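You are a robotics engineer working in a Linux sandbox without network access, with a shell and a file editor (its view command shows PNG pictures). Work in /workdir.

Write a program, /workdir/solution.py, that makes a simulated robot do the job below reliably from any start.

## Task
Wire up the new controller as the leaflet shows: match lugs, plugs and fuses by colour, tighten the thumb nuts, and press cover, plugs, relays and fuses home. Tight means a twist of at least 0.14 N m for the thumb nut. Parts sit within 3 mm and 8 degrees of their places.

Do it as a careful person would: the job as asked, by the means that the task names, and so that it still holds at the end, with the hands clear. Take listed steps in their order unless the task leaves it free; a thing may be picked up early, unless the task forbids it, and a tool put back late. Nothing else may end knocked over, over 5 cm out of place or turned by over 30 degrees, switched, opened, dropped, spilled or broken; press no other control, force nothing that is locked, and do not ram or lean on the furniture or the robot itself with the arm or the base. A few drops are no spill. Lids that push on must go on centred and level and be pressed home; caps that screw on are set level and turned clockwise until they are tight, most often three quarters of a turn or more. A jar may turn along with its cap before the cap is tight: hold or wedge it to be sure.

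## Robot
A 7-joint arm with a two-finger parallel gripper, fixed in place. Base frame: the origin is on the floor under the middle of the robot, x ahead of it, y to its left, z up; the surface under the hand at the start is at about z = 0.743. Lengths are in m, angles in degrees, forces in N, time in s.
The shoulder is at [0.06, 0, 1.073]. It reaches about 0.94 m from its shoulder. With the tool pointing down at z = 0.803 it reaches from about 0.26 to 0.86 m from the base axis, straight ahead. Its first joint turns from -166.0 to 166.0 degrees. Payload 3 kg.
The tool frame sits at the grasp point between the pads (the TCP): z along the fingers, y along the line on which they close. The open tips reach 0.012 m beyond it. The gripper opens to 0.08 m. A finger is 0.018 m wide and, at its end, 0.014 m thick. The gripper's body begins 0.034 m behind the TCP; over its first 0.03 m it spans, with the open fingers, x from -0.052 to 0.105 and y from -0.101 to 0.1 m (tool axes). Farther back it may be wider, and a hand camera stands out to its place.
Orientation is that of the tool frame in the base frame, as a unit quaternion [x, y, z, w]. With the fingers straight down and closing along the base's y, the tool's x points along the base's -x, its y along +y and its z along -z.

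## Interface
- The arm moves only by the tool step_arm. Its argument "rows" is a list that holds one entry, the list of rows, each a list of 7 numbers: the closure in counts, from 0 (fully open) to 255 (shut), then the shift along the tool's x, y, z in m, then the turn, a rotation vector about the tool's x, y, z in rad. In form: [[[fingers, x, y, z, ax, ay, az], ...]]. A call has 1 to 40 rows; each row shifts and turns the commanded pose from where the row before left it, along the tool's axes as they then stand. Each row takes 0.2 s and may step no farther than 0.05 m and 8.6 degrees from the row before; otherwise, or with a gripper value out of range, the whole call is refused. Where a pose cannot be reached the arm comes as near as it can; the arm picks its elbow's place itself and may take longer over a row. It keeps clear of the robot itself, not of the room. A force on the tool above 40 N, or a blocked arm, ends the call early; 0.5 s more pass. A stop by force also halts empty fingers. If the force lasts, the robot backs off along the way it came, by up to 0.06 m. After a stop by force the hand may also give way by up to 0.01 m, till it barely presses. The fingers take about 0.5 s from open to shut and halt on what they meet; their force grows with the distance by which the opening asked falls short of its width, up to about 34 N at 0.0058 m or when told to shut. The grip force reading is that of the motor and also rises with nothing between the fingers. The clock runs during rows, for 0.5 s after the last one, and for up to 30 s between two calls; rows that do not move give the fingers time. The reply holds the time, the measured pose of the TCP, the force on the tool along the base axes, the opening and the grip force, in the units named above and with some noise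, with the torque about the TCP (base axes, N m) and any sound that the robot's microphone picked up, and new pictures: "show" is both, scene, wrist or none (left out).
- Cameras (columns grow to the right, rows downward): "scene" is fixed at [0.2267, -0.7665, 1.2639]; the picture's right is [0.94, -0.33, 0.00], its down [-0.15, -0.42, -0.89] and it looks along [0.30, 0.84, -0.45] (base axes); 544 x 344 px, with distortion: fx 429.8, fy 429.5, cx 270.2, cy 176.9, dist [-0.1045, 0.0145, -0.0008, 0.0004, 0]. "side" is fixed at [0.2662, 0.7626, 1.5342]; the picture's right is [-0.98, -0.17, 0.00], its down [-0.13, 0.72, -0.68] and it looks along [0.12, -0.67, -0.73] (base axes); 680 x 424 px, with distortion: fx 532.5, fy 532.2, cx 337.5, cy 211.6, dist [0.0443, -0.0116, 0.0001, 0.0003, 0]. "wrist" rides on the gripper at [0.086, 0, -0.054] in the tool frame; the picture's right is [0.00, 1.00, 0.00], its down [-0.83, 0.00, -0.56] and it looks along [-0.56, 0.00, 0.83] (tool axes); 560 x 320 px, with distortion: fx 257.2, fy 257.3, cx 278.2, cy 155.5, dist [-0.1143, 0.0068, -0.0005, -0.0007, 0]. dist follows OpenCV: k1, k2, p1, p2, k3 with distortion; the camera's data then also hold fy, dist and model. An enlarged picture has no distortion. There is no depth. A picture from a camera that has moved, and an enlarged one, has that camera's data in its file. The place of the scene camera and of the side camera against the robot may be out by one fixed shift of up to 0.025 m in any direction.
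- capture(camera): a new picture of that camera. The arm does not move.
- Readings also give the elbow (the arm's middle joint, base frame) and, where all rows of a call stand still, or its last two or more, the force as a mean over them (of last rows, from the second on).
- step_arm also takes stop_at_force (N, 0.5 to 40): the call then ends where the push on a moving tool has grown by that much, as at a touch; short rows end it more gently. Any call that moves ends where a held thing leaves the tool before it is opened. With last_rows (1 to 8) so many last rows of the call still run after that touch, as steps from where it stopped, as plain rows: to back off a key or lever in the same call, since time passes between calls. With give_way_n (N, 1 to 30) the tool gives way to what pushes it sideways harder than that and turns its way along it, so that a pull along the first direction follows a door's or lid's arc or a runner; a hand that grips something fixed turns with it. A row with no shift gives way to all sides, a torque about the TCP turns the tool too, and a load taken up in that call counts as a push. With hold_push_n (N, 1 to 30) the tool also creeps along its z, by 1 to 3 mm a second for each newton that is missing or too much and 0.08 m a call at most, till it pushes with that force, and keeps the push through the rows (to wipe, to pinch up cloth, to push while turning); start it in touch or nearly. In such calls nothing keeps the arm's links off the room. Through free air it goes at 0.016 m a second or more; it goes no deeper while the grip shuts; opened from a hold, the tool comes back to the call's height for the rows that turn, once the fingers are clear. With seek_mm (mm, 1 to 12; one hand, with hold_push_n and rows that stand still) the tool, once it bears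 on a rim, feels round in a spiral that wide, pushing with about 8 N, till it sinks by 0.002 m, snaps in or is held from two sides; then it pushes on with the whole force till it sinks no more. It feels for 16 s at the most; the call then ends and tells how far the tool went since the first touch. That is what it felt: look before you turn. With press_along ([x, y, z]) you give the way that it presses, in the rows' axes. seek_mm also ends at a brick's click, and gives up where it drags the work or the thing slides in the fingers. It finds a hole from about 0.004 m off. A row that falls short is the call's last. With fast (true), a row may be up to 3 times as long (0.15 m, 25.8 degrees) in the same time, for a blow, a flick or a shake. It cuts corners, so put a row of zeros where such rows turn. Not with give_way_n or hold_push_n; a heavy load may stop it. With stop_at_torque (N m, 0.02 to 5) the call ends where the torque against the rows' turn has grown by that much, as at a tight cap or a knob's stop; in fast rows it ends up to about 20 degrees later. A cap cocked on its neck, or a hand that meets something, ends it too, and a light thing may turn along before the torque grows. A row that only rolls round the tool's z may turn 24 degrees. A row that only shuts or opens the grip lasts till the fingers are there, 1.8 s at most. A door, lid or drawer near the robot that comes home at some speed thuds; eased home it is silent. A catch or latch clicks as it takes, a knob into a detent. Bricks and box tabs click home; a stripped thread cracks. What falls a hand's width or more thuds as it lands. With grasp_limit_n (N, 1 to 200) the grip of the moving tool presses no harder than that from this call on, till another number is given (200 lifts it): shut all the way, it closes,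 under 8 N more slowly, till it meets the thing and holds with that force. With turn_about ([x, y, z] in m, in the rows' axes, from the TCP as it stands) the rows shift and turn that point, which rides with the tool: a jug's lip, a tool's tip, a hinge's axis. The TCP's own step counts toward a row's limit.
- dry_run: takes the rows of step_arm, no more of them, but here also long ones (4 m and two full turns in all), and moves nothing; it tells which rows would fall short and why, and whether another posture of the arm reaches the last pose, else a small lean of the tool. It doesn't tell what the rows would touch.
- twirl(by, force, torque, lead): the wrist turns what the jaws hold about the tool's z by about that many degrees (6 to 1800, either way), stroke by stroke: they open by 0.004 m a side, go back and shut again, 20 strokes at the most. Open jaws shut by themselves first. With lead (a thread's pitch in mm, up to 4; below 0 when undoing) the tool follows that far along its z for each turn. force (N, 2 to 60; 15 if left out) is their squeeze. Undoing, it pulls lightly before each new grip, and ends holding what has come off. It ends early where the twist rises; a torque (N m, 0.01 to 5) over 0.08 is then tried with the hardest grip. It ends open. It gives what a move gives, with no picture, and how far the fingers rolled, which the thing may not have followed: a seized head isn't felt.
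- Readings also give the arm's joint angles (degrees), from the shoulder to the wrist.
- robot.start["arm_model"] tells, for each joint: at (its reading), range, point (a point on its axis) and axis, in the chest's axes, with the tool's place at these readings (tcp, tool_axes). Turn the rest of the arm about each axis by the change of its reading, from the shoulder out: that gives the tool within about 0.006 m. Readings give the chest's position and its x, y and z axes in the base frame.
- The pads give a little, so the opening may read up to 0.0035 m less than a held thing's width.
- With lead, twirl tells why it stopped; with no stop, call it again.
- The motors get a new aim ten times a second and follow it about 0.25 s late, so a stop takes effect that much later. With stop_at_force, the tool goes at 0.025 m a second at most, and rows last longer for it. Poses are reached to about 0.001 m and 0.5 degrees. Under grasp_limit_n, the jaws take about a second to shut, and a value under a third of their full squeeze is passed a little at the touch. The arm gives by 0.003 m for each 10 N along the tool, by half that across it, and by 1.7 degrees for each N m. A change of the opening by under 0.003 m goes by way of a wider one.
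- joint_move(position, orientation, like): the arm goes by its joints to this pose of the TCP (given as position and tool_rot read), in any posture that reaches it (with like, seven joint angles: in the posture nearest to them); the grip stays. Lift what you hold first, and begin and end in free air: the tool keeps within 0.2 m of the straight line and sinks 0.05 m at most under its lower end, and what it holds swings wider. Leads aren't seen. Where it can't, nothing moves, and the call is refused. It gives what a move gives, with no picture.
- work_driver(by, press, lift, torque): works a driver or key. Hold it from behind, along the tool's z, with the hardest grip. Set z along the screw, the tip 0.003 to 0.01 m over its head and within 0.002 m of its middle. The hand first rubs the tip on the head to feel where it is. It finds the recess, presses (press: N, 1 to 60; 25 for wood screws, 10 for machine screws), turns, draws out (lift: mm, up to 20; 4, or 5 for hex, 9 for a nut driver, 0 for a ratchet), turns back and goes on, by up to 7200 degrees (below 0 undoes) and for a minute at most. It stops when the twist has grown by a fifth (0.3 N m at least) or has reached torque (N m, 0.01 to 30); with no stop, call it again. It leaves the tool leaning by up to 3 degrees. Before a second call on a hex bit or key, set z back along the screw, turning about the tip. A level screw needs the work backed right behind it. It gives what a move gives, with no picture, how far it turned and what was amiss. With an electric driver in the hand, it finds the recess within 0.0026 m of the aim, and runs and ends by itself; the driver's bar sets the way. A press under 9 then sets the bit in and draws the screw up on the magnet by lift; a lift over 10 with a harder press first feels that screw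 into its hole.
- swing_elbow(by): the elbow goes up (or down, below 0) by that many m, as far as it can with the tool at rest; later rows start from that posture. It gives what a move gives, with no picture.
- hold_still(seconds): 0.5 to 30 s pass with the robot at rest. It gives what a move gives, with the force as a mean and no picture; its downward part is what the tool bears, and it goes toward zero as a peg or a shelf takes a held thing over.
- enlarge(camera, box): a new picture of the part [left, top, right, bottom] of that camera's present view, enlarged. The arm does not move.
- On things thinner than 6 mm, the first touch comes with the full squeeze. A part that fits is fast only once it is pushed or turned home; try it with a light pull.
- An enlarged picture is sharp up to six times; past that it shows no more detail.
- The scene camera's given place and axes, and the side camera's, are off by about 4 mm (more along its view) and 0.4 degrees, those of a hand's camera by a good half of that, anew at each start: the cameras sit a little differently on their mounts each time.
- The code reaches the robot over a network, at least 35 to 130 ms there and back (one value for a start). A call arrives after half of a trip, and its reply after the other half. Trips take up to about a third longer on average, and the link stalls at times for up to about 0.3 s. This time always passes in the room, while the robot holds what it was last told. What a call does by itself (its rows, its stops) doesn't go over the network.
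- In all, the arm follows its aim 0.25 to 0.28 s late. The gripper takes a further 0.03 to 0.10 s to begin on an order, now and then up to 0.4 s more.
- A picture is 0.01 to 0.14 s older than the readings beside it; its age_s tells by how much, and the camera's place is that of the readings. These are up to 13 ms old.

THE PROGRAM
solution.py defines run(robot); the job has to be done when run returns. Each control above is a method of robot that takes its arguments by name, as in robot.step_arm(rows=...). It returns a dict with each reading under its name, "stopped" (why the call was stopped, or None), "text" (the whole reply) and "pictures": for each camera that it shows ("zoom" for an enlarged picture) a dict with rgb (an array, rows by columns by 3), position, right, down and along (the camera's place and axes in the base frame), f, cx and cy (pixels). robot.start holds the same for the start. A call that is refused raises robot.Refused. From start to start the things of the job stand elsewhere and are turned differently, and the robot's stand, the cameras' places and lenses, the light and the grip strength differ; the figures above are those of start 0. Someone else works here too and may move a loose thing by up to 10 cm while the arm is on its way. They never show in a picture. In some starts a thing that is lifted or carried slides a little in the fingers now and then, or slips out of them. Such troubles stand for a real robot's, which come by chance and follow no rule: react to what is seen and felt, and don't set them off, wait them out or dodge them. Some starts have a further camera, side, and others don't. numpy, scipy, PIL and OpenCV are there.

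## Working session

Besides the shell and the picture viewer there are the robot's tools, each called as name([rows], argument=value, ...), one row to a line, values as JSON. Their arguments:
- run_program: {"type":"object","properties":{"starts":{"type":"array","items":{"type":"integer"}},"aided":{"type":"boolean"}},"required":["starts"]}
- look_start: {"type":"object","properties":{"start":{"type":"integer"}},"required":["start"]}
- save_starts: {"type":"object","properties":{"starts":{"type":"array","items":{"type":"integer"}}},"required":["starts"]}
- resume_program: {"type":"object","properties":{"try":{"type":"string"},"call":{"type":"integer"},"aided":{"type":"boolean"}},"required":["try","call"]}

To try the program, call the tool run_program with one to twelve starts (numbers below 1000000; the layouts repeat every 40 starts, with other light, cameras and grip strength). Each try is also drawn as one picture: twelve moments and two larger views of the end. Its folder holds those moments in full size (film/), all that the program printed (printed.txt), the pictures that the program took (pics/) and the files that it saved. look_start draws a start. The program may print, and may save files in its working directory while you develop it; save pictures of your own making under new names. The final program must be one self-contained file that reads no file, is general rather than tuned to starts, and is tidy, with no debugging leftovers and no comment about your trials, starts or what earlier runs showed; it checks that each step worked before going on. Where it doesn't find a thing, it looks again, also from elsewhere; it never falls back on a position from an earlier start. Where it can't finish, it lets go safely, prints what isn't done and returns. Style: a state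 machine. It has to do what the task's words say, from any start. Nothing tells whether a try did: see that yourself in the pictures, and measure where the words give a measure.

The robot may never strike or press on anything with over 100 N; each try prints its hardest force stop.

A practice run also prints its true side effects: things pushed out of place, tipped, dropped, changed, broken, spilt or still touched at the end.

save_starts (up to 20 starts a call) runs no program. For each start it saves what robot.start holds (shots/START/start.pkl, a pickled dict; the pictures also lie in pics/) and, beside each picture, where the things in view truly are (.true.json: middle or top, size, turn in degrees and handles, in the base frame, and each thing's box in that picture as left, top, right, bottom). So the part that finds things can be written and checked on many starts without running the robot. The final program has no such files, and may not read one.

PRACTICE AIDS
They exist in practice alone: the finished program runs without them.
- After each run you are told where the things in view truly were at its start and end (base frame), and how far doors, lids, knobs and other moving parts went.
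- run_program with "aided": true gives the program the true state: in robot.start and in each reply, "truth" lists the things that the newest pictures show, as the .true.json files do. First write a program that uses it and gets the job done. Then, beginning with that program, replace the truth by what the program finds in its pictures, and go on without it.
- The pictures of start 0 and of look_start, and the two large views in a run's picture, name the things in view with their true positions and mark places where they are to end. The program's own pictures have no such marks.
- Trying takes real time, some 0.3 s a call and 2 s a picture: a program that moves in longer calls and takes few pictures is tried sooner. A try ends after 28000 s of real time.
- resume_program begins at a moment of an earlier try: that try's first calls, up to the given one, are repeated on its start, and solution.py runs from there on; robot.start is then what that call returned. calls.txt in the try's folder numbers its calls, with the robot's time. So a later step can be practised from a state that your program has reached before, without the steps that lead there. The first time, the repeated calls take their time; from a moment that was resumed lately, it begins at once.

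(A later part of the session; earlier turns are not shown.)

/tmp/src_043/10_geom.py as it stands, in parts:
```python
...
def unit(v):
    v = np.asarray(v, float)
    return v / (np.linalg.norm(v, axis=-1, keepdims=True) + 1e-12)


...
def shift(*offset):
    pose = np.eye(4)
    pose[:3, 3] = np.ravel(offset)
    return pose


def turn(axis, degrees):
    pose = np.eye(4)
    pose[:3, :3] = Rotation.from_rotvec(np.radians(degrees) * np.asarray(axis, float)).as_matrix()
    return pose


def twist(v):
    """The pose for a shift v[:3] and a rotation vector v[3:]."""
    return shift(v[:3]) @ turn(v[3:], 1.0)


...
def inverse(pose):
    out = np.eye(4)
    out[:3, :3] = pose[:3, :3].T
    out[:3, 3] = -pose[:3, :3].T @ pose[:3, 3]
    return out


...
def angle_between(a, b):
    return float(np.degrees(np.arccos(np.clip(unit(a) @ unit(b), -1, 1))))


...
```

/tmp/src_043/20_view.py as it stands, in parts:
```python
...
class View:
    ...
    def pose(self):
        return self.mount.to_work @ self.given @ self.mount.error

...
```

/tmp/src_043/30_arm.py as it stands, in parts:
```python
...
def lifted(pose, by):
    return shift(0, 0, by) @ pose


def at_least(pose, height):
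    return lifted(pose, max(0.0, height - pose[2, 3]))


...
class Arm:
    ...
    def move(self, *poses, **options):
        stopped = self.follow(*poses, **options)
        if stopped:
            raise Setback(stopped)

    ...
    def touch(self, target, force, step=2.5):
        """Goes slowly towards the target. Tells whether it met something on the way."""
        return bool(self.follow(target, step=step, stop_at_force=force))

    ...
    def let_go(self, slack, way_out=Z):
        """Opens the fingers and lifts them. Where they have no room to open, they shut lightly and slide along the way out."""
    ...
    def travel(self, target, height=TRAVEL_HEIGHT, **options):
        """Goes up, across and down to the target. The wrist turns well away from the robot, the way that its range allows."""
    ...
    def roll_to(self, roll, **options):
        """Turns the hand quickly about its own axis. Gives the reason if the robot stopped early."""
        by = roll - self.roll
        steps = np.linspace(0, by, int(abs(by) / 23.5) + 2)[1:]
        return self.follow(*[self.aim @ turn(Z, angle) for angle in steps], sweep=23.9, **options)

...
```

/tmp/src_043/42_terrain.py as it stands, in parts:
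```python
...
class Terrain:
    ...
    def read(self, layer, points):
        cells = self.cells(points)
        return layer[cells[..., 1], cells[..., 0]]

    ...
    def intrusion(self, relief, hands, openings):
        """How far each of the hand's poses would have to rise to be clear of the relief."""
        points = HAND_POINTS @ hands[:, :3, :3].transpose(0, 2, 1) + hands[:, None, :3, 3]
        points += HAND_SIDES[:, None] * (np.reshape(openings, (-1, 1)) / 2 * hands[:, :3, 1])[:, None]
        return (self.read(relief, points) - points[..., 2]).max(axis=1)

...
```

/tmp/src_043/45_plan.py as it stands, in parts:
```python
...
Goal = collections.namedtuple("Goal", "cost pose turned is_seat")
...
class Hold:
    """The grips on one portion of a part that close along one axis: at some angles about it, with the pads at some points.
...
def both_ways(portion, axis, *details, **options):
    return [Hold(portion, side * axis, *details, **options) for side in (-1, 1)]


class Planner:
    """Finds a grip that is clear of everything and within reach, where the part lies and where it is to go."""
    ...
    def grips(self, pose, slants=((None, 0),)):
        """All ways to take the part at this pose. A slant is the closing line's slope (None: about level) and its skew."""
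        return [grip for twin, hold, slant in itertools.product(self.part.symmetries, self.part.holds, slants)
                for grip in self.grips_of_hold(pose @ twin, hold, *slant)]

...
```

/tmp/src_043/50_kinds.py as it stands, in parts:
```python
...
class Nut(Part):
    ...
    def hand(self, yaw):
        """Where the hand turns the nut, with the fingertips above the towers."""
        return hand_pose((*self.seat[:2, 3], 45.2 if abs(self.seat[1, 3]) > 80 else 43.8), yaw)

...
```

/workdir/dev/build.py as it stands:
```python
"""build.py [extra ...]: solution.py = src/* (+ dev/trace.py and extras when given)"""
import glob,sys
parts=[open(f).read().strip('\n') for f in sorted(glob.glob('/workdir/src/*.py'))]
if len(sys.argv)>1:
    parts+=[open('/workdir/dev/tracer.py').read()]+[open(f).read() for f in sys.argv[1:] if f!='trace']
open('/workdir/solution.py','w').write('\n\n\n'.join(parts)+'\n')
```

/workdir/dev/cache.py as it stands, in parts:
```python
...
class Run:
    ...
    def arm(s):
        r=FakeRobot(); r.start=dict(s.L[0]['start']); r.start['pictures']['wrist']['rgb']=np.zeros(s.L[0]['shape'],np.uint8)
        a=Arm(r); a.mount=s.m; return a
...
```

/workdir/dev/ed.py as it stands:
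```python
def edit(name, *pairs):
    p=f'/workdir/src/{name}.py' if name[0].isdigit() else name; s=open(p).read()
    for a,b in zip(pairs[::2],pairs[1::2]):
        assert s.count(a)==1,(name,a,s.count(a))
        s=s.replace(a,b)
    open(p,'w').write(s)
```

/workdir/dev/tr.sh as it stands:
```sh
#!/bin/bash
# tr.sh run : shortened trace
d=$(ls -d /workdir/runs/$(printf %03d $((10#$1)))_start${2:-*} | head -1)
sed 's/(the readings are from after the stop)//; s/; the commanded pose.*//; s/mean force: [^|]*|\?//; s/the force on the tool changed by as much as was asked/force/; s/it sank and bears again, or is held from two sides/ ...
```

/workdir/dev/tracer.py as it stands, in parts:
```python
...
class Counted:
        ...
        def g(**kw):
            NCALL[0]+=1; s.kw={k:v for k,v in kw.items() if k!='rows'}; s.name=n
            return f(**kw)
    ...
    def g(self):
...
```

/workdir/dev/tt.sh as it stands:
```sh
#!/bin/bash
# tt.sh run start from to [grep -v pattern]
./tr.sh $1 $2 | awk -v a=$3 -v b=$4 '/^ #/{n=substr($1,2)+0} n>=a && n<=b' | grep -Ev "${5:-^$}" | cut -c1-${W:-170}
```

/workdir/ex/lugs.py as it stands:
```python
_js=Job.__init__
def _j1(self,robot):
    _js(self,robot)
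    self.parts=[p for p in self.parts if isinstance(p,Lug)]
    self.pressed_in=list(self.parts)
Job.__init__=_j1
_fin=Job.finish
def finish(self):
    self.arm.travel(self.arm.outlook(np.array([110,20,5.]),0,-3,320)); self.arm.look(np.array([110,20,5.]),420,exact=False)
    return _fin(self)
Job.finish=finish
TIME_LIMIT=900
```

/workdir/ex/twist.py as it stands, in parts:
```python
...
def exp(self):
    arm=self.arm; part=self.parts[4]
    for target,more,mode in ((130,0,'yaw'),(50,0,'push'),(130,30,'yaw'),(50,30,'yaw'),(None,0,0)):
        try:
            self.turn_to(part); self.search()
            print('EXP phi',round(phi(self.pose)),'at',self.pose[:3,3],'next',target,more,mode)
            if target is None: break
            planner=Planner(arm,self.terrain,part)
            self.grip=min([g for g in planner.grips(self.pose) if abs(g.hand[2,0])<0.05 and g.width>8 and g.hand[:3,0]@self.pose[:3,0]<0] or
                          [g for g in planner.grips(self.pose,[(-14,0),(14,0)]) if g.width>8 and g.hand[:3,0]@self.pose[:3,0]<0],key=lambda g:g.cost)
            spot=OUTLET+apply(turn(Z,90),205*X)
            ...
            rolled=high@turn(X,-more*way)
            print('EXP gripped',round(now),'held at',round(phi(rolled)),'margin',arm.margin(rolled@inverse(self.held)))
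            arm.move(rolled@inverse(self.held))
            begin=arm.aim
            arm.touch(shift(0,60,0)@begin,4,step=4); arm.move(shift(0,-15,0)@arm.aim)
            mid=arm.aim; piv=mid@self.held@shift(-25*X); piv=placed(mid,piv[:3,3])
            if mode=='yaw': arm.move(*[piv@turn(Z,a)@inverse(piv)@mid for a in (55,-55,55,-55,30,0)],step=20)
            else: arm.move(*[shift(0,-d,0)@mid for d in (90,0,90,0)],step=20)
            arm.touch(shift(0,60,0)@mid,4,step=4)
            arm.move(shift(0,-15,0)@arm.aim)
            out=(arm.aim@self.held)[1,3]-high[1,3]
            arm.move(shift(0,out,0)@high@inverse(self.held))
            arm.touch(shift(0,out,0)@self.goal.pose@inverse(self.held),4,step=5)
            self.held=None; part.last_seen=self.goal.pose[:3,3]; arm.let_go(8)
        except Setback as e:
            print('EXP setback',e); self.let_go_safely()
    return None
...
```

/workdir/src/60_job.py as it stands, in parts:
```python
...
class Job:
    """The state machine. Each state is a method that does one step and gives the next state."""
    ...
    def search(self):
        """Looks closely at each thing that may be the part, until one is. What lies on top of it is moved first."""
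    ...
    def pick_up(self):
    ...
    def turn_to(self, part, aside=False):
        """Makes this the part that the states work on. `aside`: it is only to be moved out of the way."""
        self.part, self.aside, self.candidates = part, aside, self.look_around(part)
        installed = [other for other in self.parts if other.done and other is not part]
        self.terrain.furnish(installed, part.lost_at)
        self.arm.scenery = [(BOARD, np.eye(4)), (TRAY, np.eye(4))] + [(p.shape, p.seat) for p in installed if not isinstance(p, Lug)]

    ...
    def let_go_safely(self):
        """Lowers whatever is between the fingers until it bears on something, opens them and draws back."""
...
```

resume_program(try="runs/043_start264", call=146)

```text
start 264: the program ran to its end; ended at 442 s after 94 calls; force stops 0; side effects: none; picture: runs/044_start264/film.png
truly, at the start (base frame, m): red power lug middle [0.323, 0.509, 0.749], turned -135.0 degrees; yellow power lug middle [0.284, 0.579, 0.748], turned -49.0 degrees; green power lug middle [0.266, 0.541, 0.748], turned -40.0 degrees; blue power lug middle [0.334, 0.414, 0.748], turned -29.0 degrees; black power lug middle [0.277, 0.425, 0.748], turned -43.0 degrees; thumb nut middle [0.003, 0.484, 0.75], turned 72.0 degrees; thumb nut middle [0.028, 0.444, 0.75], turned -50.0 degrees; thumb nut middle [0.069, 0.416, 0.75], turned 75.0 degrees; thumb nut middle [0.117, 0.378, 0.75], turned -55.0 degrees; thumb nut middle [0.137, 0.338, 0.75], turned 134.0 degrees; terminal cover middle [0.182, 0.668, 0.752], turned 55.0 degrees; white throttle plug middle [0.568, 0.234, 0.749], turned 44.0 degrees; orange hall plug middle [0.595, 0.265, 0.749], turned 42.0 degrees; purple brake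 plug middle [0.648, 0.312, 0.749], turned 43.0 degrees; power relay middle [0.071, 0.523, 0.765], turned -45.0 degrees; power relay middle [0.111, 0.483, 0.765], turned -45.0 degrees
truly, at the end (base frame, m): red power lug middle [0.26, 0.585, 0.751], turned -15.0 degrees; yellow power lug middle [0.282, 0.345, 0.761], turned 52.0 degrees; green power lug middle [0.312, 0.315, 0.761], turned 52.0 degrees; blue power lug middle [0.345, 0.284, 0.762], turned 41.0 degrees; black power lug middle [0.374, 0.253, 0.761], turned 37.0 degrees; thumb nut middle [0.003, 0.484, 0.75], turned 72.0 degrees; thumb nut middle [0.028, 0.444, 0.75], turned -50.0 degrees; thumb nut middle [0.069, 0.416, 0.75], turned 75.0 degrees; thumb nut middle [0.117, 0.378, 0.75], turned -55.0 degrees; thumb nut middle [0.137, 0.338, 0.75], turned 134.0 degrees; terminal cover middle [0.182, 0.668, 0.752], turned 55.0 degrees; white throttle plug middle [0.568, 0.234, 0.749], turned 44.0 degrees; orange hall plug middle [0.595, 0.265, 0.749], turned 42.0 degrees; purple brake plug middle [0.648, 0.312, 0.749], turned 43.0 degrees; power relay middle [0.071, 0.523, 0.765], turned -45.0 degrees; power relay middle [0.111, 0.483, 0.765], turned -45.0 degrees
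```

```bash
cd /workdir; grep EXP runs/044_start264/trace.txt; grep -E ' exp|<exp|pick_up p' runs/044_start264/trace.txt | cut -c1-150 | head -50
```

```text
EXP phi 75 at [232.37 204.83   7.32] next 130 0 yaw
EXP gripped 90 held at 130 margin -5.830056467983056
EXP phi 81 at [183.53 226.87   6.85] next 50 0 push
EXP gripped 90 held at 50 margin 45.803461092079566
EXP phi 50 at [152.21 224.74   8.  ] next 130 30 yaw
EXP gripped 76 held at 146 margin -56.669682047361334
EXP phi 3 at [178.63 225.38   5.47] next 50 30 yaw
EXP setback it is no longer where it was seen
EXP phi 1 at [178.37 224.96   5.5 ] next None 0 0
  #155 view 4 approach<exp at [235. 212.   7.]
  #158 t280 grasp<pick_up p[232.4 205.1  14.1] y67 l1 d[-0.1  0.3  0.9] F[ 0.1 -0.1  0. ] w10.4/15 mean force: [0.13, -0.05, 0.05]
  #159 t281 grasp<pick_up p[232.4 205.1  14.1] y67 l1 d[-0.1  0.3  0.9] F[ 0.2 -0.3 -0. ] w10.4/15 mean force: [0.36, -0.08, -0.03]
  #160 t282 grasp<pick_up p[232.4 205.1  14.1] y67 l1 d[-0.1  0.3  0.9] F[0.2 0.1 0.1] w10.2/29 mean force: [0.04, 0.25, 0.06]
  #161 t284 pick_up<exp p[232.7 204.9  43.4] y67 l1 d[0.2 0.1 0.2] F[-0.4 -1.2 -0.4] w10.2/30 
  #162 t286 travel<exp p[173.1 185.8  83.9] y90 l40 d[-0.5  0.6  0.6] F[-0.2  0.5  0.3] w10.2/30 
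  #163 t287 exp<<lambda> p[173.2 185.8  83.8] y90 l40 d[-0.3  0.6  0.5] F[-0.1 -0.1 -0.1] w10.2/30 mean force: [0.03, -0.18, -0.13]
  #164 t290 touch<exp p[174.1 229.6  82.6] y90 l41 d[0. 0. 0.] F[ 0.1 -2.9 -0.7] w10.2/30 stopped in row 13: the force on the tool changed by as much 
  #165 t291 exp<<lambda> p[172.6 216.1  83.7] y90 l41 d[-1.6  1.6  1.1] F[-0.7 -0.3  0. ] w10.2/29 
  #166 t299 exp<<lambda> p[177.9 205.2  87.6] y74 l41 d[-0.8  1.4  1.2] F[-0.5  0.1  0.6] w10.2/29 
  #167 t305 exp<<lambda> p[173.8 215.2  82.9] y89 l41 d[-0.3  0.6  0.3] F[-0.2  0.6 -0.2] w10.2/29 
  #168 t306 touch<exp p[173.8 229.8  83.6] y89 l41 d[0. 0. 0.] F[-0.4 -3.  -1.4] w10.2/30 stopped in row 6: the force on the tool changed by as much a
  #169 t307 exp<<lambda> p[173.2 216.2  83.7] y89 l40 d[-0.6  1.4  0.1] F[ 0.8 -0.5  0.7] w10.2/29 
  #170 t308 exp<<lambda> p[173.  215.9  83.6] y90 l40 d[-0.5  1.1  0.3] F[-0.9 -0.1 -0.2] w10.2/30 
  #171 t310 touch<exp p[173.5 215.9  43.9] y90 l40 d[-0.   1.2  0.6] F[ 0.1 -0.5  0. ] w10.2/30 
  #172 t311 let_go<exp p[173.4 215.9  43.9] y90 l40 d[-0.1  1.1  0.6] F[-0.1 -0.   0.1] w18.3/0 mean force: [-0.03, -0.09, 0.11]
  #173 t313 let_go<exp p[173.3 215.9  74.8] y90 l40 d[-0.3  1.1  1.5] F[-0.1  0.2  0.4] w18.3/0 
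  #184 view 9 approach<exp at [181. 234.   7.]
  #187 t343 grasp<pick_up p[183.8 226.8  13.7] y110 l2 d[ 0.3 -0.   0.2] F[-0.3 -0.2  0.1] w10.5/14 mean force: [-0.03, -0.33, 0.12]
  #188 t344 grasp<pick_up p[183.8 226.9  13.6] y110 l2 d[0.2 0.  0.1] F[ 0.  -0.1  0. ] w10.4/17 mean force: [0.1, -0.04, 0.04]
  #189 t345 grasp<pick_up p[183.8 226.9  13.6] y110 l2 d[0.2 0.  0.1] F[-0.3  0.2 -0.1] w10.3/30 mean force: [-0.32, -0.05, -0.13]
  #190 t347 pick_up<exp p[182.9 227.2  43. ] y110 l2 d[-0.6  0.3 -0.5] F[ 0.3 -0.1 -0.1] w10.3/30 
  #191 t349 travel<exp p[182.6 185.   83.2] y91 l40 d[ 0.2 -0.   0. ] F[ 0.6 -0.2  0. ] w10.1/30 
  #192 t350 exp<<lambda> p[182.6 184.9  83.3] y91 l40 d[ 0.3 -0.1  0.1] F[0.  0.3 0. ] w10.1/30 mean force: [-0.21, 0.23, 0.01]
  #193 t353 touch<exp p[183.1 229.8  81.8] y91 l40 d[0. 0. 0.] F[-1.1 -2.9 -1.6] w10.1/30 stopped in row 14: the force on the tool changed by as much 
  #194 t354 exp<<lambda> p[183.  216.2  83.1] y91 l40 d[-0.2  1.4  1.3] F[-0.6 -1.1 -0.8] w10.1/29 
  #195 t358 exp<<lambda> p[182.4 215.5  83.8] y91 l40 d[-0.8  0.7  2. ] F[-0.6  0.5 -0.2] w10.1/30 
  #196 t360 touch<exp p[182.4 230.1  82.2] y91 l40 d[0. 0. 0.] F[ 0.8 -3.7 -1.7] w10.1/29 stopped in row 6: the force on the tool changed by as much a
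  #197 t361 exp<<lambda> p[182.4 216.6  83.3] y91 l40 d[-0.   1.6  1.1] F[-0.9 -0.6 -0.2] w10.1/29 
  #198 t361 exp<<lambda> p[182.6 216.4  84.1] y91 l40 d[0.3 1.2 1. ] F[ 0.1 -0.3 -0.3] w10.1/30 
  #199 t364 touch<exp p[182.  215.7  43.7] y91 l40 d[-0.3  0.5  0.6] F[ 0.7  0.6 -0.5] w10.1/29 
  #200 t364 let_go<exp p[182.3 215.5  43.9] y91 l40 d[-0.   0.4  0.8] F[-0.1  0.1 -0. ] w18.1/0 mean force: [-0.15, 0.03, -0.04]
  #201 t366 let_go<exp p[182.  215.4  74.1] y91 l40 d[-0.3  0.3  1. ] F[ 0.6  0.1 -0.1] w18.1/0 
  #210 view 14 approach<exp at [150. 232.   8.]
  #213 t390 grasp<pick_up p[153.1 225.6  19.6] y109 l14 d[0.  0.6 1.5] F[-0.1 -0.3  0.7] w12.0/15 mean force: [0.09, -0.29, 0.68]
  #214 t391 grasp<pick_up p[153.3 225.5  19.9] y109 l14 d[0.2 0.5 1.8] F[-0.3 -0.3  2.6] w10.8/15 mean force: [0.04, -0.45, 2.59]
  #215 t392 grasp<pick_up p[153.4 225.6  19.5] y109 l14 d[0.3 0.6 1.4] F[-0.2 -0.1  1.7] w9.8/32 mean force: [-0.09, -0.23, 1.72]
  #216 t393 pick_up<exp p[153.1 225.5  46.7] y109 l14 d[-0.   0.4  0.6] F[-0.   0.7  0. ] w9.8/32 
  #217 t395 travel<exp p[171.2 186.4 118.2] y90 l26 d[-0.3  1.   0.7] F[0.8 0.1 0. ] w9.8/32 
  #218 t396 exp<<lambda> p[167.6 186.5 114.4] y90 l56 d[0.  1.1 1.4] F[-0.4 -0.1 -0.3] w9.8/32 
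  #219 t399 touch<exp p[168.4 218.5 113.4] y90 l56 d[0. 0. 0.] F[ 0.1 -3.3 -1.4] w9.8/32 stopped in row 10: the force on the tool changed by as much a
  #220 t400 exp<<lambda> p[167.8 205.1 114.6] y90 l56 d[-0.6  1.6  1.1] F[ 0.5  0.6 -0.4] w9.8/32 
  #221 t408 exp<<lambda> p[171.5 193.6 120.6] y74 l56 d[-0.5  0.5  1.5] F[-0.6  0.6  0.1] w9.8/32 
  #222 t414 exp<<lambda> p[168.2 203.8 114.4] y90 l56 d[-0.2  0.4  0.9] F[-0.6 -0.5  0.2] w9.7/32 
  #223 t415 touch<exp p[168.7 218.3 113.5] y89 l56 d[0. 0. 0.] F[ 0.1 -3.5 -1.8] w9.7/32 stopped in row 6: the force on the tool changed by as much as
  #224 t416 exp<<lambda> p[167.9 205.  114.2] y90 l56 d[-0.9  1.7  0.7] F[ 0.6 -0.1  0.2] w9.7/32 
  #225 t418 exp<<lambda> p[170.5 205.  118.7] y91 l26 d[-1.   1.7  1.2] F[-0.1 -0.1 -0.7] w9.7/32 
  #226 t421 touch<exp p[170.7 204.8  48.5] y91 l26 d[-0.8  1.4  1. ] F[0.6 0.1 0.3] w9.7/32 
  #227 t422 let_go<exp p[170.6 204.5  48.3] y90 l26 d[-0.9  1.2  0.8] F[ 0.1 -0.3 -0.3] w18.0/0 mean force: [0.25, -0.11, -0.31]
  #228 t423 let_go<exp p[170.6 204.4  78.2] y91 l26 d[-0.9  1.1  0.7] F[-0.2  0.6 -0.2] w18.0/0 
```

```bash
cd /workdir/dev; cat seq.py; python seq.py 044 'look_around|approach' 0.5 4 264:140:260; grep -B6 'EXP setback' ../runs/044_start264/trace.txt | cut -c1-170
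```

```text
"""seq.py run pattern scale cols start:from:to ... : views whose origin matches"""
from lib import *
import re
ims=[];lab=[]
for a in sys.argv[5:]:
    s,n0,n1=map(int,a.split(':')[:3]); mx=int((a.split(':')+[99])[3])
    for v in [v for v in logviews(f'/workdir/runs/{int(sys.argv[1]):03d}_start{s}') if n0<=v.e['n']<=n1 and re.match(sys.argv[2],v.e['where'])][:mx]:
        ims.append(bgr(v,float(sys.argv[3]))); lab.append(f"{s} #{v.e['n']} {v.e['where'].split('<')[0]}")
sheet(ims,int(sys.argv[4]),labels=lab)
   fit lying_pose q0.70 at[178.6 225.4   5.5] x[-0.53  0.85  0.01] z[-0.04 -0.03  1.  ]
EXP phi 3 at [178.63 225.38   5.47] next 50 30 yaw
== approach red lug (after call 231, cpu 24)
  #232 t433 travel<approach p[170.8 236.9  63.2] y123 l0 d[-1.4  1.4 -0. ] F[-0.7  0.6  0.2] w20.7/0 
  #233 view 17 approach<exp at [174. 232.   6.]
   fit approach q0.39 at[177.1 224.1   5.7] moved[-1.5 -1.2  0.2  0.6  0.8 -1.6]
EXP setback it is no longer where it was seen
```

View /tmp/m.png

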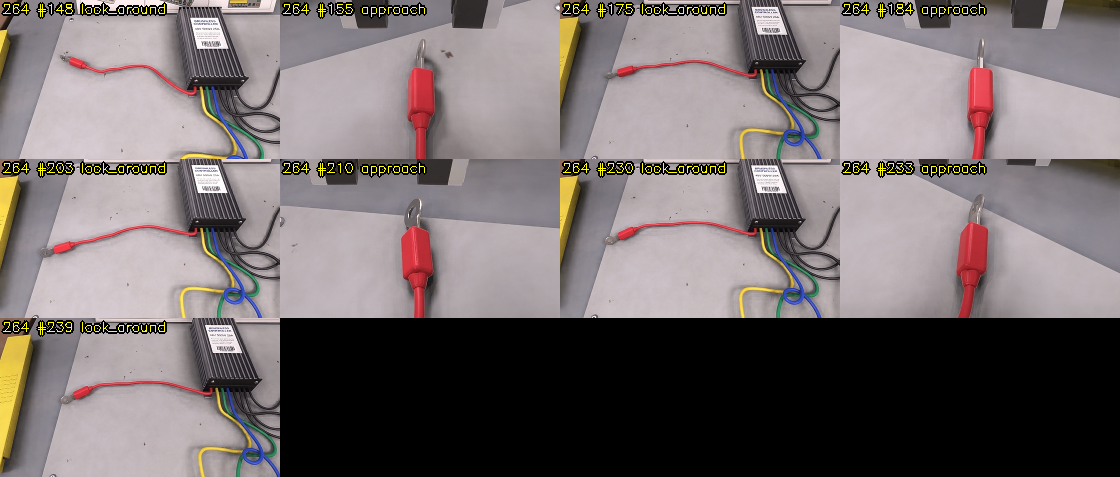

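```bash
cd /workdir; python - <<'E'
s=open('ex/twist.py').read()
s=s.replace("((130,0,'yaw'),(50,0,'push'),(130,30,'yaw'),(50,30,'yaw'),(None,0,0))","((50,30,'push'),(50,30,'push'),(50,30,'push'),(130,0,'push'),(50,10,'push'),(None,0,0))")
s=s.replace("part=self.parts[4]","part=self.parts[4]; part.setbacks=1")
s=s.replace("arm.touch(shift(0,60,0)@mid,4,step=4)\n            arm.move(shift(0,-15,0)@arm.aim)","arm.touch(shift(0,60,0)@mid,4,step=4)\n            arm.move(shift(0,-45,0)@arm.aim)")
open('ex/twist.py','w').write(s)
E
python dev/build.py ex/_resume.py ex/twist.py
```

```text
(no output)
```

resume_program(try="runs/043_start264", call=146)

```text
start 264: the program ran to its end; ended at 509 s after 142 calls; force stops 0; side effects: none; picture: runs/045_start264/film.png
truly, at the start (base frame, m): red power lug middle [0.323, 0.509, 0.749], turned -135.0 degrees; yellow power lug middle [0.284, 0.579, 0.748], turned -49.0 degrees; green power lug middle [0.266, 0.541, 0.748], turned -40.0 degrees; blue power lug middle [0.334, 0.414, 0.748], turned -29.0 degrees; black power lug middle [0.277, 0.425, 0.748], turned -43.0 degrees; thumb nut middle [0.003, 0.484, 0.75], turned 72.0 degrees; thumb nut middle [0.028, 0.444, 0.75], turned -50.0 degrees; thumb nut middle [0.069, 0.416, 0.75], turned 75.0 degrees; thumb nut middle [0.117, 0.378, 0.75], turned -55.0 degrees; thumb nut middle [0.137, 0.338, 0.75], turned 134.0 degrees; terminal cover middle [0.182, 0.668, 0.752], turned 55.0 degrees; white throttle plug middle [0.568, 0.234, 0.749], turned 44.0 degrees; orange hall plug middle [0.595, 0.265, 0.749], turned 42.0 degrees; purple brake plug middle [0.648, 0.312, 0.749], turned 43.0 degrees; power relay middle [0.071, 0.523, 0.765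], turned -45.0 degrees; power relay middle [0.111, 0.483, 0.765], turned -45.0 degrees
truly, at the end (base frame, m): red power lug middle [0.275, 0.564, 0.754], turned -31.0 degrees; yellow power lug middle [0.282, 0.345, 0.761], turned 52.0 degrees; green power lug middle [0.312, 0.315, 0.761], turned 52.0 degrees; blue power lug middle [0.345, 0.284, 0.762], turned 41.0 degrees; black power lug middle [0.374, 0.253, 0.761], turned 37.0 degrees; thumb nut middle [0.003, 0.484, 0.75], turned 72.0 degrees; thumb nut middle [0.028, 0.444, 0.75], turned -50.0 degrees; thumb nut middle [0.069, 0.416, 0.75], turned 75.0 degrees; thumb nut middle [0.117, 0.378, 0.75], turned -55.0 degrees; thumb nut middle [0.137, 0.338, 0.75], turned 134.0 degrees; terminal cover middle [0.182, 0.668, 0.752], turned 55.0 degrees; white throttle plug middle [0.568, 0.234, 0.749], turned 44.0 degrees; orange hall plug middle [0.595, 0.265, 0.749], turned 42.0 degrees; purple brake plug middle [0.648, 0.312, 0.749], turned 43.0 degrees; power relay middle [0.071, 0.523, 0.765], turned -45.0 degrees; power relay middle [0.111, 0.483, 0.765], turned -45.0 degrees
```

```bash
cd /workdir/dev; grep EXP ../runs/045_start264/trace.txt; python seq.py 045 'look_around|approach' 0.5 4 264:140:360
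```

```text
EXP phi 73 at [232.46 204.87   7.18] next 50 30 push
EXP gripped 90 held at 20 margin -90.0
EXP phi 90 at [162.52 181.25   8.59] next 50 30 push
EXP gripped 90 held at 20 margin -90.0
EXP phi 73 at [152.79 182.24  12.06] next 50 30 push
EXP gripped 76 held at 6 margin -90.0
EXP phi 79 at [148.67 175.4   13.98] next 130 0 push
EXP gripped 104 held at 144 margin -33.46504253040233
EXP phi 63 at [188.54 210.82   7.82] next 50 10 push
EXP gripped 90 held at 40 margin 29.448899835987
EXP phi 52 at [170.55 196.73  12.14] next None 0 0
```

View /tmp/m.png

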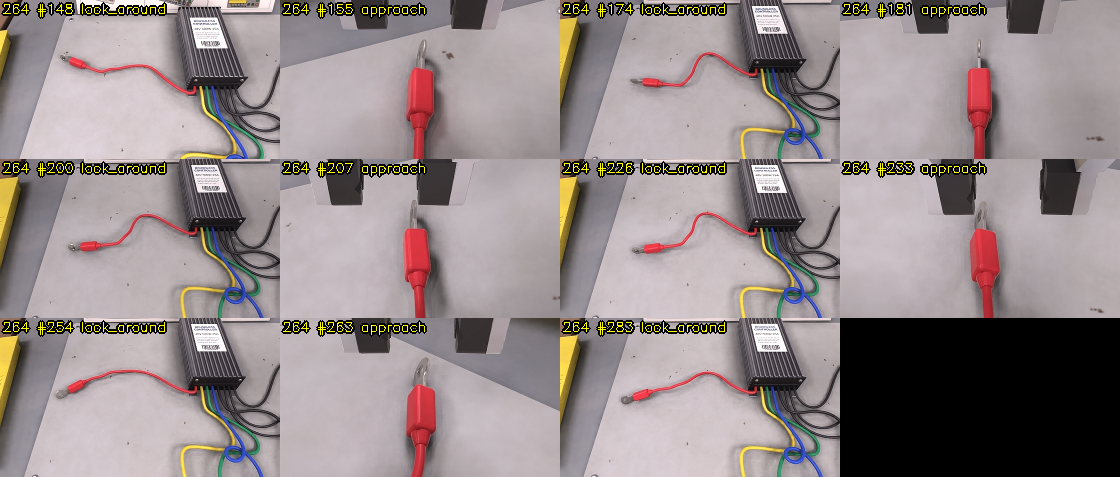

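```bash
cd /workdir/dev; python - <<'E'
from cache import *
r=Run('043',264); a=r.arm(); print(a.linkage.limits)
E
grep -E '<exp|exp<' ../runs/045_start264/trace.txt | sed -n 6,10p | cut -c1-140
cd /workdir; grep -l . runs/0[23][0-9]_start*/trace.txt runs/04[0-3]_start*/trace.txt | while read f; do n=$(grep -cE 'route cost.* 38\.\]' $f); [ $n -gt 0 ] && echo "$f $n $(tail -n 3 $f | grep -E 'Not done|wired' | cut -c1-50)"; done
```

```text
[[-164.  164.]
 [ -99.   99.]
 [-164.  164.]
 [   6.  194.]
 [-164.  164.]
 [ -33.  179.]
 [-209.  119.]]
  #165 t292 exp<<lambda> p[180.6 178.7 112.5] y91 l56 d[-0.3  1.6  0.2] F[-0.4  0.9  0. ] w10.2/30 
  #166 t297 exp<<lambda> p[180.8 178.2 112.3] y91 l56 d[-0.   1.1 -0. ] F[ 0.3 -0.3  0.6] w10.2/30 
  #167 t299 touch<exp p[179.4 198.2 112. ] y91 l56 d[0. 0. 0.] F[-0.2  0.2 -0.4] w10.2/29 out of reach, approached as far as the arm can: ro
  #168 t300 exp<<lambda> p[178.4 152.9 112.3] y91 l56 d[-0.9 -0.2  0.3] F[-0.2 -0.1 -0.8] w10.2/30 
  #169 t301 exp<<lambda> p[182.5 151.9 113.6] y91 l40 d[-0.  -1.2  0.2] F[ 0.4 -0.6  0.4] w10.2/29 
runs/036_start162/trace.txt 4 The controller is wired up.
runs/036_start167/trace.txt 3 The controller is wired up.
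runs/038_start202/trace.txt 2 Not done: orange plug, purple plug, relay 1, relay
runs/038_start207/trace.txt 10 Not done: blue lug, green lug, yellow lug, red lug
runs/038_start219/trace.txt 1 The controller is wired up.
runs/039_start219/trace.txt 4 The controller is wired up.
runs/039_start242/trace.txt 1 The controller is wired up.
runs/041_start253/trace.txt 24 Not done: thumb nut on the yellow stud, cover, whi
runs/043_start264/trace.txt 11 Not done: orange fuse.
```

```bash
cd /workdir/dev; cat ed.py; grep -n "most_slope" ../src/*.py; cat > e1.py <<'E'
from ed import edit
edit('50_kinds','''             *both_ways((24, 8, 10.8), Z, (0, 180), [(0, 0, 0)], cost=3, final=False),
''','''             *(Hold((24, 8, 10.8), side * Z, (40 * side, 140 * side), [(3, 0, 0)], final=False) for side in (-1, 1)),
             *both_ways((24, 8, 10.8), Z, (0, 180), [(0, 0, 0)], cost=8, final=False),
''',
'''    most_slope = 0.7
''','',
'''    @property
    def stances(self):
        """A lug on its side is let go half rolled over: backwards or, if its twisted wire resists that, onwards."""
        return self.rests + [shift(0, 0, 38) @ turn(X, side * (130 if self.times_moved % 2 else 50)) for side in (-1, 1)]

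''','',
'''    rests = [shift(0, 0, 5.5)]
''','''    rests = [shift(0, 0, 5.5)]
    stances = rests + [shift(0, 0, 8) @ turn(X, roll) for roll in (-90, 90)]
''',
'''        if self.is_kinked and angle_between(pose[:3, 0], outward) < 45:
''','''        if self.is_kinked and angle_between(pose[:3, 0], outward) < 45:
            if abs(pose[2, 2]) < 0.5 and held[2, 0] < -0.4:
                self.wring(arm, outward)
''',
'''    def is_engaged(self, pose):
        return False
''','''    def wring(self, arm, outward):
        """Twists a wire that keeps the lug on its side so far that it takes a set of about a quarter turn."""
        arm.move(shift(-10 * outward) @ at_least(arm.aim, 100), step=20)
        arm.touch(shift(60 * outward) @ arm.aim, 4, step=4)
        arm.move(shift(-20 * outward) @ arm.aim)
        roll, limits = arm.roll, arm.linkage.limits[6] + (3, -3)
        arm.roll_to(np.clip(roll + np.copysign(205, limits.mean() - roll), *limits), **self.caution)
        arm.roll_to(roll)

    def is_engaged(self, pose):
        return False
''')
E
python e1.py; cd ..; python dev/build.py ex/_resume.py ex/lugs.py
```

```text
def edit(name, *pairs):
    p=f'/workdir/src/{name}.py' if name[0].isdigit() else name; s=open(p).read()
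    for a,b in zip(pairs[::2],pairs[1::2]):
        assert s.count(a)==1,(name,a,s.count(a))
        s=s.replace(a,b)
    open(p,'w').write(s)
../src/45_plan.py:121:            index = np.flatnonzero((lean_of(hands) < most_lean) & (np.abs(hands[:, 2, 1]) < self.part.most_slope))
../src/50_kinds.py:30:    most_slope = 0.2
../src/50_kinds.py:278:    most_slope = 0.7
```

resume_program(try="runs/043_start264", call=146)

```text
start 264: the program ran to its end; ended at 923 s after 372 calls; force stops 0; side effects: none; picture: runs/046_start264/film.png
truly, at the start (base frame, m): red power lug middle [0.323, 0.509, 0.749], turned -135.0 degrees; yellow power lug middle [0.284, 0.579, 0.748], turned -49.0 degrees; green power lug middle [0.266, 0.541, 0.748], turned -40.0 degrees; blue power lug middle [0.334, 0.414, 0.748], turned -29.0 degrees; black power lug middle [0.277, 0.425, 0.748], turned -43.0 degrees; thumb nut middle [0.003, 0.484, 0.75], turned 72.0 degrees; thumb nut middle [0.028, 0.444, 0.75], turned -50.0 degrees; thumb nut middle [0.069, 0.416, 0.75], turned 75.0 degrees; thumb nut middle [0.117, 0.378, 0.75], turned -55.0 degrees; thumb nut middle [0.137, 0.338, 0.75], turned 134.0 degrees; terminal cover middle [0.182, 0.668, 0.752], turned 55.0 degrees; white throttle plug middle [0.568, 0.234, 0.749], turned 44.0 degrees; orange hall plug middle [0.595, 0.265, 0.749], turned 42.0 degrees; purple brake plug middle [0.648, 0.312, 0.749], turned 43.0 degrees; power relay middle [0.071, 0.523, 0.765], turned -45.0 degrees; power relay middle [0.111, 0.483, 0.765], turned -45.0 degrees
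truly, at the end (base frame, m): red power lug middle [0.374, 0.637, 0.752], turned -66.0 degrees; yellow power lug middle [0.282, 0.345, 0.761], turned 52.0 degrees; green power lug middle [0.312, 0.315, 0.761], turned 52.0 degrees; blue power lug middle [0.345, 0.284, 0.762], turned 41.0 degrees; black power lug middle [0.374, 0.253, 0.761], turned 37.0 degrees; thumb nut middle [0.003, 0.484, 0.75], turned 72.0 degrees; thumb nut middle [0.028, 0.444, 0.75], turned -50.0 degrees; thumb nut middle [0.069, 0.416, 0.75], turned 75.0 degrees; thumb nut middle [0.117, 0.378, 0.75], turned -55.0 degrees; thumb nut middle [0.137, 0.338, 0.75], turned 134.0 degrees; terminal cover middle [0.182, 0.668, 0.752], turned 55.0 degrees; white throttle plug middle [0.568, 0.234, 0.749], turned 44.0 degrees; orange hall plug middle [0.595, 0.265, 0.749], turned 42.0 degrees; purple brake plug middle [0.648, 0.312, 0.749], turned 43.0 degrees; power relay middle [0.071, 0.523, 0.765], turned -45.0 degrees; power relay middle [0.111, 0.483, 0.765], turned -45.0 degrees
```

```bash
cd /workdir/dev; W=140 ./tt.sh 046 264 146 400 | grep -E 'fit (any_pose_in|pose_in_hand|pose_near_stud|lying)|route|wring|roll_to|==.*(drag)|^[a-zA-Z]' | awk '!s[$0]++' | head -60; python seq.py 046 'look_around|approach|view_of_stud' 0.5 4 264:140:360:16
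```

```text
 fit lying_pose q0.57 at[234. 206.2 5.7] x[0.4 0.92 -0.02] z[0.12 -0.03 0.99]
 fit lying_pose q0.58 at[234.1 205.9 5. ] x[0.44 0.89 -0.14] z[0.18 0.07 0.98]
 fit any_pose_in q0.81 at[232.5 204.9 7.2] x[0.39 0.92 0.02] z[-0.89 0.37 0.27]
 route cost 17.3 w11/22 y67 l39 m30 -> [257. 119. 8.] y61 l40 m32 coil 113
 fit pose_in_hand q0.88 at[256.5 118.7 29.4] x[0.48 0.88 -0.02] z[-0.88 0.48 0.01]
 #166 t295 wring<ease p[254.5 114.7 100.5] y61 l40 d[0.1 0.4 0.5] F[0.8 -0.4 -0.1] w10.2/29 
 #167 t298 touch<wring p[278.7 159.6 100. ] y61 l40 d[0. 0. 0.] F[-0. 0.1 -0.3] w10.2/30 SHORT row 14: the arm is stretched; short by 0.004 
 #168 t299 wring<ease p[269.2 142.5 99.8] y61 l40 d[0.4 0.3 -0.2] F[-0. 0.3 -0.4] w10.2/28 
 #169 t301 roll_to<wring p[268.9 141.7 100. ] y-123 l41 d[0.1 -0.5 -0. ] F[0.9 -0.1 -1.2] w10.2/29 
 #170 t303 roll_to<wring p[268.7 142.1 100. ] y66 l40 d[-0.2 -0.1 -0. ] F[-0.4 -0.4 -1.1] w10.2/29 
 fit lying_pose q0.48 at[264.8 139.1 5.3] x[0.33 0.94 -0.09] z[-0. 0.1 1. ]
 fit any_pose_in q0.81 at[259.3 136.1 12.3] x[0.36 0.92 -0.18] z[0.93 -0.36 0.03]
 route cost 19.6 w11/20 y69 l10 m50 -> [279. 164. 8.] y61 l-0 m48 coil 111
 fit pose_in_hand q0.82 at[279. 162.5 30.9] x[0.47 0.88 -0.03] z[0.88 -0.47 -0.02]
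 fit lying_pose q0.56 at[286.6 176.2 5.6] x[0.19 0.98 -0.02] z[0.07 0.01 1. ]
 fit any_pose_in q0.84 at[284.6 174.9 7.7] x[0.2 0.98 -0.03] z[-0.88 0.19 0.44]
 route cost 21.7 w11/37 y108 l42 m36 -> [230. 174. 8.] y61 l40 m32 coil 101
 fit pose_in_hand q0.72 at[229.2 173.2 29.7] x[0.33 0.57 -0.75] z[-0.87 0.49 -0.01]
 fit lying_pose q0.47 at[235.2 184.5 5.9] x[-0.48 -0.88 -0.06] z[0.12 -0.14 0.98]
 fit any_pose_in q0.77 at[231.9 182.8 10.8] x[0.37 0.88 0.31] z[0.89 -0.24 -0.39]
 route cost 15.8 w11/20 y78 l25 m41 -> [230. 174. 8.] y61 l40 m32 coil 113
== drag red lug (after call 233, cpu 39)
red lug: there was no room to grip it
 fit pose_near_stud q0.77 at[26.3 45.2 17.9] x[-0.99 -0.12 -0.02] z[-0.04 0.17 0.98]
 fit lying_pose q0.33 at[255.2 185.4 5.6] x[-0.65 -0.76 -0.06] z[0.01 -0.08 1. ]
 fit any_pose_in q0.80 at[252. 183.4 10.8] x[0.57 0.76 0.31] z[0.81 -0.44 -0.39]
 route cost 15.9 w11/20 y64 l25 m35 -> [230. 174. 8.] y61 l40 m32 coil 127
 fit pose_in_hand q0.58 at[231. 174.8 29.7] x[0.3 0.61 0.74] z[-0.89 0.46 -0.02]
 #262 t466 wring<ease p[228.8 169.5 99.4] y61 l40 d[-0.4 -1. -0.6] F[0.4 -0.1 -0.6] w10.4/30 
 #263 t469 touch<wring p[241.6 219. 98.1] y61 l40 d[0. 0. 0.] F[-1.1 -2.5 -1.4] w10.4/29 stop 15: force
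 #264 t470 wring<ease p[237.3 201.4 99.7] y62 l40 d[0.8 1.7 1.6] F[-0.2 0.5 -0.1] w10.4/29 
 #265 t472 roll_to<wring p[236.8 198.2 97.9] y-115 l41 d[0.3 -1.5 -0.2] F[-1.2 -4.2 -2.1] w10.5/29 
 #266 t475 roll_to<wring p[237.9 201. 99.3] y65 l40 d[1.4 1.4 1.2] F[0.2 -0.1 0.3] w10.4/29 
 fit pose_near_stud q0.81 at[26.2 45. 18.2] x[-0.99 -0.11 -0.02] z[-0.04 0.16 0.99]
 fit lying_pose q0.47 at[244.4 197.2 5.5] x[0.37 0.93 -0.06] z[0.02 0.05 1. ]
 fit any_pose_in q0.86 at[239.7 193.9 11.7] x[0.4 0.9 -0.16] z[0.91 -0.41 -0.02]
 route cost 19.5 w11/20 y66 l9 m50 -> [279. 164. 8.] y61 l0 m48 coil 114
== drag red lug (after call 282, cpu 59)
 fit pose_near_stud q0.84 at[26.4 45.5 18.2] x[-0.99 -0.12 0.01] z[0. 0.04 1. ]
 fit lying_pose q0.43 at[233.7 195.5 5.5] x[0.38 0.92 -0.07] z[0. 0.07 1. ]
 fit lying_pose q0.55 at[233.4 195.5 5.7] x[0.39 0.9 -0.18] z[0.04 0.18 0.98]
 fit any_pose_in q0.85 at[229.8 193.1 10.8] x[0.36 0.92 -0.12] z[0.93 -0.37 0.01]
 route cost 15.5 w11/20 y69 l47 m20 -> [230. 174. 8.] y61 l40 m32 coil 111
 fit pose_in_hand q0.81 at[230.7 174.3 28.4] x[0.47 0.88 -0.03] z[0.88 -0.47 0.01]
 #312 t562 wring<ease p[231. 168.7 99.6] y61 l40 d[1.1 -0.1 -0.4] F[0.1 0. -0.7] w10.6/29 
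 #313 t566 touch<wring p[244.2 216.7 98.4] y61 l40 d[0. 0. 0.] F[-1.1 -2.7 -1.2] w10.6/29 stop 15: force
 #314 t567 wring<ease p[238.2 199. 99.2] y61 l40 d[-0.9 1.7 0.8] F[-0.1 0.8 -1.4] w10.6/29 
 #315 t569 roll_to<wring p[237.6 195.2 98.9] y241 l40 d[-1.4 -2.2 0.5] F[-0.7 -5.8 -1. ] w10.6/29 
 #316 t571 roll_to<wring p[238.7 198.7 100.2] y67 l40 d[-0.3 1.4 1.8] F[-0.4 -0.3 0.8] w10.6/29 
 fit pose_near_stud q0.82 at[26.3 45.1 18.1] x[-0.99 -0.12 -0.02] z[-0.03 0.17 0.98]
 fit lying_pose q0.52 at[245.8 200.4 5.5] x[0.49 0.87 -0.08] z[0.04 0.07 1. ]
 fit any_pose_in q0.83 at[241.2 197.6 11.2] x[0.48 0.87 -0.12] z[0.87 -0.49 -0.07]
 route cost 19.8 w11/21 y61 l7 m50 -> [279. 164. 8.] y61 l0 m48 coil 119
== drag red lug (after call 333, cpu 76)
 fit pose_near_stud q0.81 at[26.3 45. 18. ] x[-0.99 -0.11 -0.01] z[-0.03 0.18 0.98]
 fit lying_pose q0.50 at[257. 188.6 5.5] x[0.51 0.86 -0.04] z[0.02 0.04 1. ]
 fit lying_pose q0.55 at[258.3 191.8 5.7] x[-0.59 -0.65 0.47] z[0.24 0.42 0.88]
 fit any_pose_in q0.80 at[252.4 185.7 10.9] x[0.51 0.85 -0.12] z[0.86 -0.52 -0. ]
 route cost 17.4 w11/26 y74 l47 m16 -> [230. 174. 8.] y61 l40 m32 coil 121
 fit pose_in_hand q0.67 at[231. 175. 31.3] x[0.46 0.83 -0.31] z[-0.87 0.49 0.01]
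```

View /tmp/m.png

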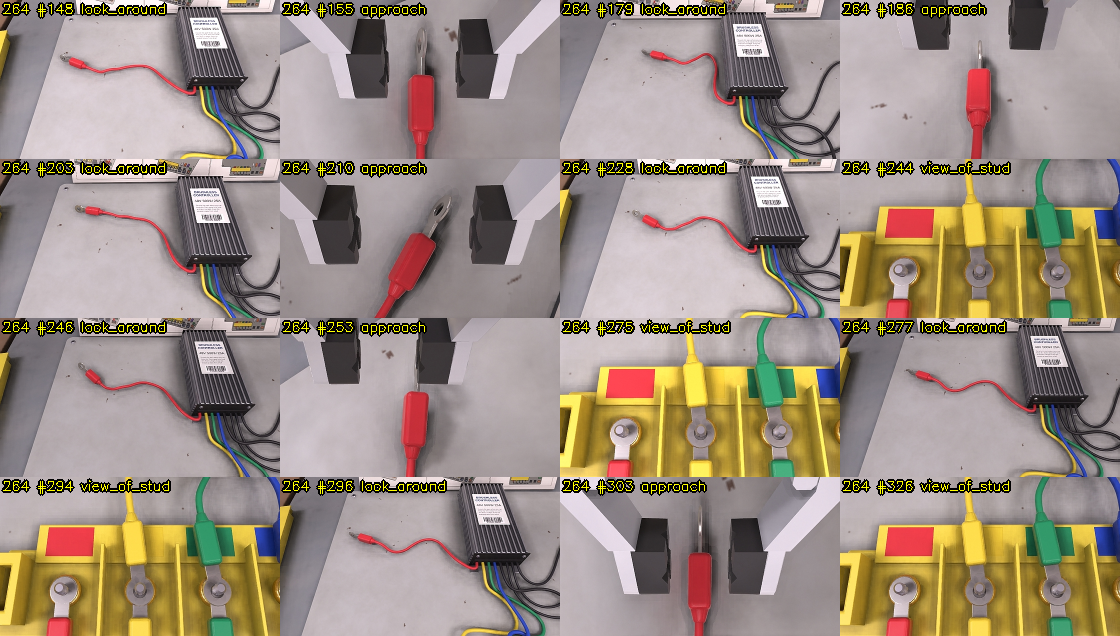

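```bash
cd /workdir; cp /tmp/src_043/*.py src/; cat > ex/twist.py <<'E'
def phi(pose):
    l=unit(np.cross(Z,pose[:3,0])); return np.degrees(np.arctan2(pose[:3,2]@l,pose[:3,2]@np.cross(pose[:3,0],l)))%180
def exp(self):
    arm=self.arm; part=self.parts[4]; part.setbacks=1
    for spot,yaw,pitch in (((130,150,8),130,0),((100,90,8),180,0),((150,170,30),100,50),((250,90,8),-10,0),(None,0,0)):
        try:
            self.turn_to(part); self.search()
            print('EXP phi',round(phi(self.pose)),'at',self.pose[:3,3],'x',self.pose[:3,0],'next',spot,yaw,pitch)
            if spot is None: break
            planner=Planner(arm,self.terrain,part)
            self.grip=min([g for g in planner.grips(self.pose,[(None,0),(-14,0),(14,0)]) if g.width>8 and g.hand[:3,0]@self.pose[:3,0]<0 and abs(g.held[2,0])<0.1],key=lambda g:g.cost)
            now=self.grip.hand@self.grip.held
            goal=shift(spot)@turn(Z,yaw)@turn(Y,-pitch)@turn(X,-90*round(phi(now)/90))
            goal=min((goal,goal@turn(X,180)),key=lambda g:(g@inverse(self.grip.held))[2,2])
            if pitch: goal=lifted(goal,max(0,self.terrain.intrusion(self.terrain.fixed,(goal@inverse(self.grip.held))[None],15)[0]+3))
            self.goal=Goal(0,goal,None,False)
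            arm.travel(lifted(self.grip.hand, 50), opening=self.grip.opening); self.pick_up()
            arm.travel(lifted(goal,15)@inverse(self.held),height=50,step=20)
            arm.touch(goal@inverse(self.held),4)
            print('EXP set at',goal[:3,3],round(phi(goal)))
            self.held=None; part.last_seen=goal[:3,3]; arm.let_go(8)
        except Setback as e:
            print('EXP setback',e); self.let_go_safely(); break
    return None
_j2=Job.__init__
def _j3(self,robot):
    _j2(self,robot); self.find_board=lambda: exp(self)
Job.__init__=_j3
BENCH_TILES=[]
E
python dev/build.py ex/_resume.py ex/twist.py
```

```text
(no output)
```

resume_program(try="runs/043_start264", call=146)

```text
start 264: the program ran to its end; ended at 429 s after 87 calls; force stops 0; side effects: none; picture: runs/047_start264/film.png
truly, at the start (base frame, m): red power lug middle [0.323, 0.509, 0.749], turned -135.0 degrees; yellow power lug middle [0.284, 0.579, 0.748], turned -49.0 degrees; green power lug middle [0.266, 0.541, 0.748], turned -40.0 degrees; blue power lug middle [0.334, 0.414, 0.748], turned -29.0 degrees; black power lug middle [0.277, 0.425, 0.748], turned -43.0 degrees; thumb nut middle [0.003, 0.484, 0.75], turned 72.0 degrees; thumb nut middle [0.028, 0.444, 0.75], turned -50.0 degrees; thumb nut middle [0.069, 0.416, 0.75], turned 75.0 degrees; thumb nut middle [0.117, 0.378, 0.75], turned -55.0 degrees; thumb nut middle [0.137, 0.338, 0.75], turned 134.0 degrees; terminal cover middle [0.182, 0.668, 0.752], turned 55.0 degrees; white throttle plug middle [0.568, 0.234, 0.749], turned 44.0 degrees; orange hall plug middle [0.595, 0.265, 0.749], turned 42.0 degrees; purple brake plug middle [0.648, 0.312, 0.749], turned 43.0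 degrees; power relay middle [0.071, 0.523, 0.765], turned -45.0 degrees; power relay middle [0.111, 0.483, 0.765], turned -45.0 degrees
truly, at the end (base frame, m): red power lug middle [0.411, 0.567, 0.751], turned -144.0 degrees; yellow power lug middle [0.282, 0.345, 0.761], turned 52.0 degrees; green power lug middle [0.312, 0.315, 0.761], turned 52.0 degrees; blue power lug middle [0.345, 0.284, 0.762], turned 41.0 degrees; black power lug middle [0.374, 0.253, 0.761], turned 37.0 degrees; thumb nut middle [0.003, 0.484, 0.75], turned 72.0 degrees; thumb nut middle [0.028, 0.444, 0.75], turned -50.0 degrees; thumb nut middle [0.069, 0.416, 0.75], turned 75.0 degrees; thumb nut middle [0.117, 0.378, 0.75], turned -55.0 degrees; thumb nut middle [0.137, 0.338, 0.75], turned 134.0 degrees; terminal cover middle [0.182, 0.668, 0.752], turned 55.0 degrees; white throttle plug middle [0.568, 0.234, 0.749], turned 44.0 degrees; orange hall plug middle [0.595, 0.265, 0.749], turned 42.0 degrees; purple brake plug middle [0.648, 0.312, 0.749], turned 43.0 degrees; power relay middle [0.071, 0.523, 0.765], turned -45.0 degrees; power relay middle [0.111, 0.483, 0.765], turned -45.0 degrees
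```

```bash
cd /workdir/dev; grep EXP ../runs/047_start264/trace.txt; python seq.py 047 'look_around' 0.6 3 264:140:360:6
```

```text
EXP phi 72 at [232.5  204.83   7.17] x [0.39 0.92 0.02] next (130, 150, 8) 130 0
EXP set at [130. 150.   8.] 90
EXP phi 75 at [123.42 159.96   7.  ] x [-0.68  0.73  0.04] next (100, 90, 8) 180 0
EXP set at [100.  90.   8.] 90
EXP phi 71 at [95.52 93.89  7.32] x [-0.99  0.1   0.  ] next (150, 170, 30) 100 50
EXP set at [150.   170.    38.79] 90
EXP phi 82 at [145.17 180.71   6.69] x [-0.38  0.92  0.04] next (250, 90, 8) -10 0
EXP set at [250.  90.   8.] 90
EXP phi 111 at [258.44 111.41   7.5 ] x [ 0.98 -0.17 -0.01] next None 0 0
```

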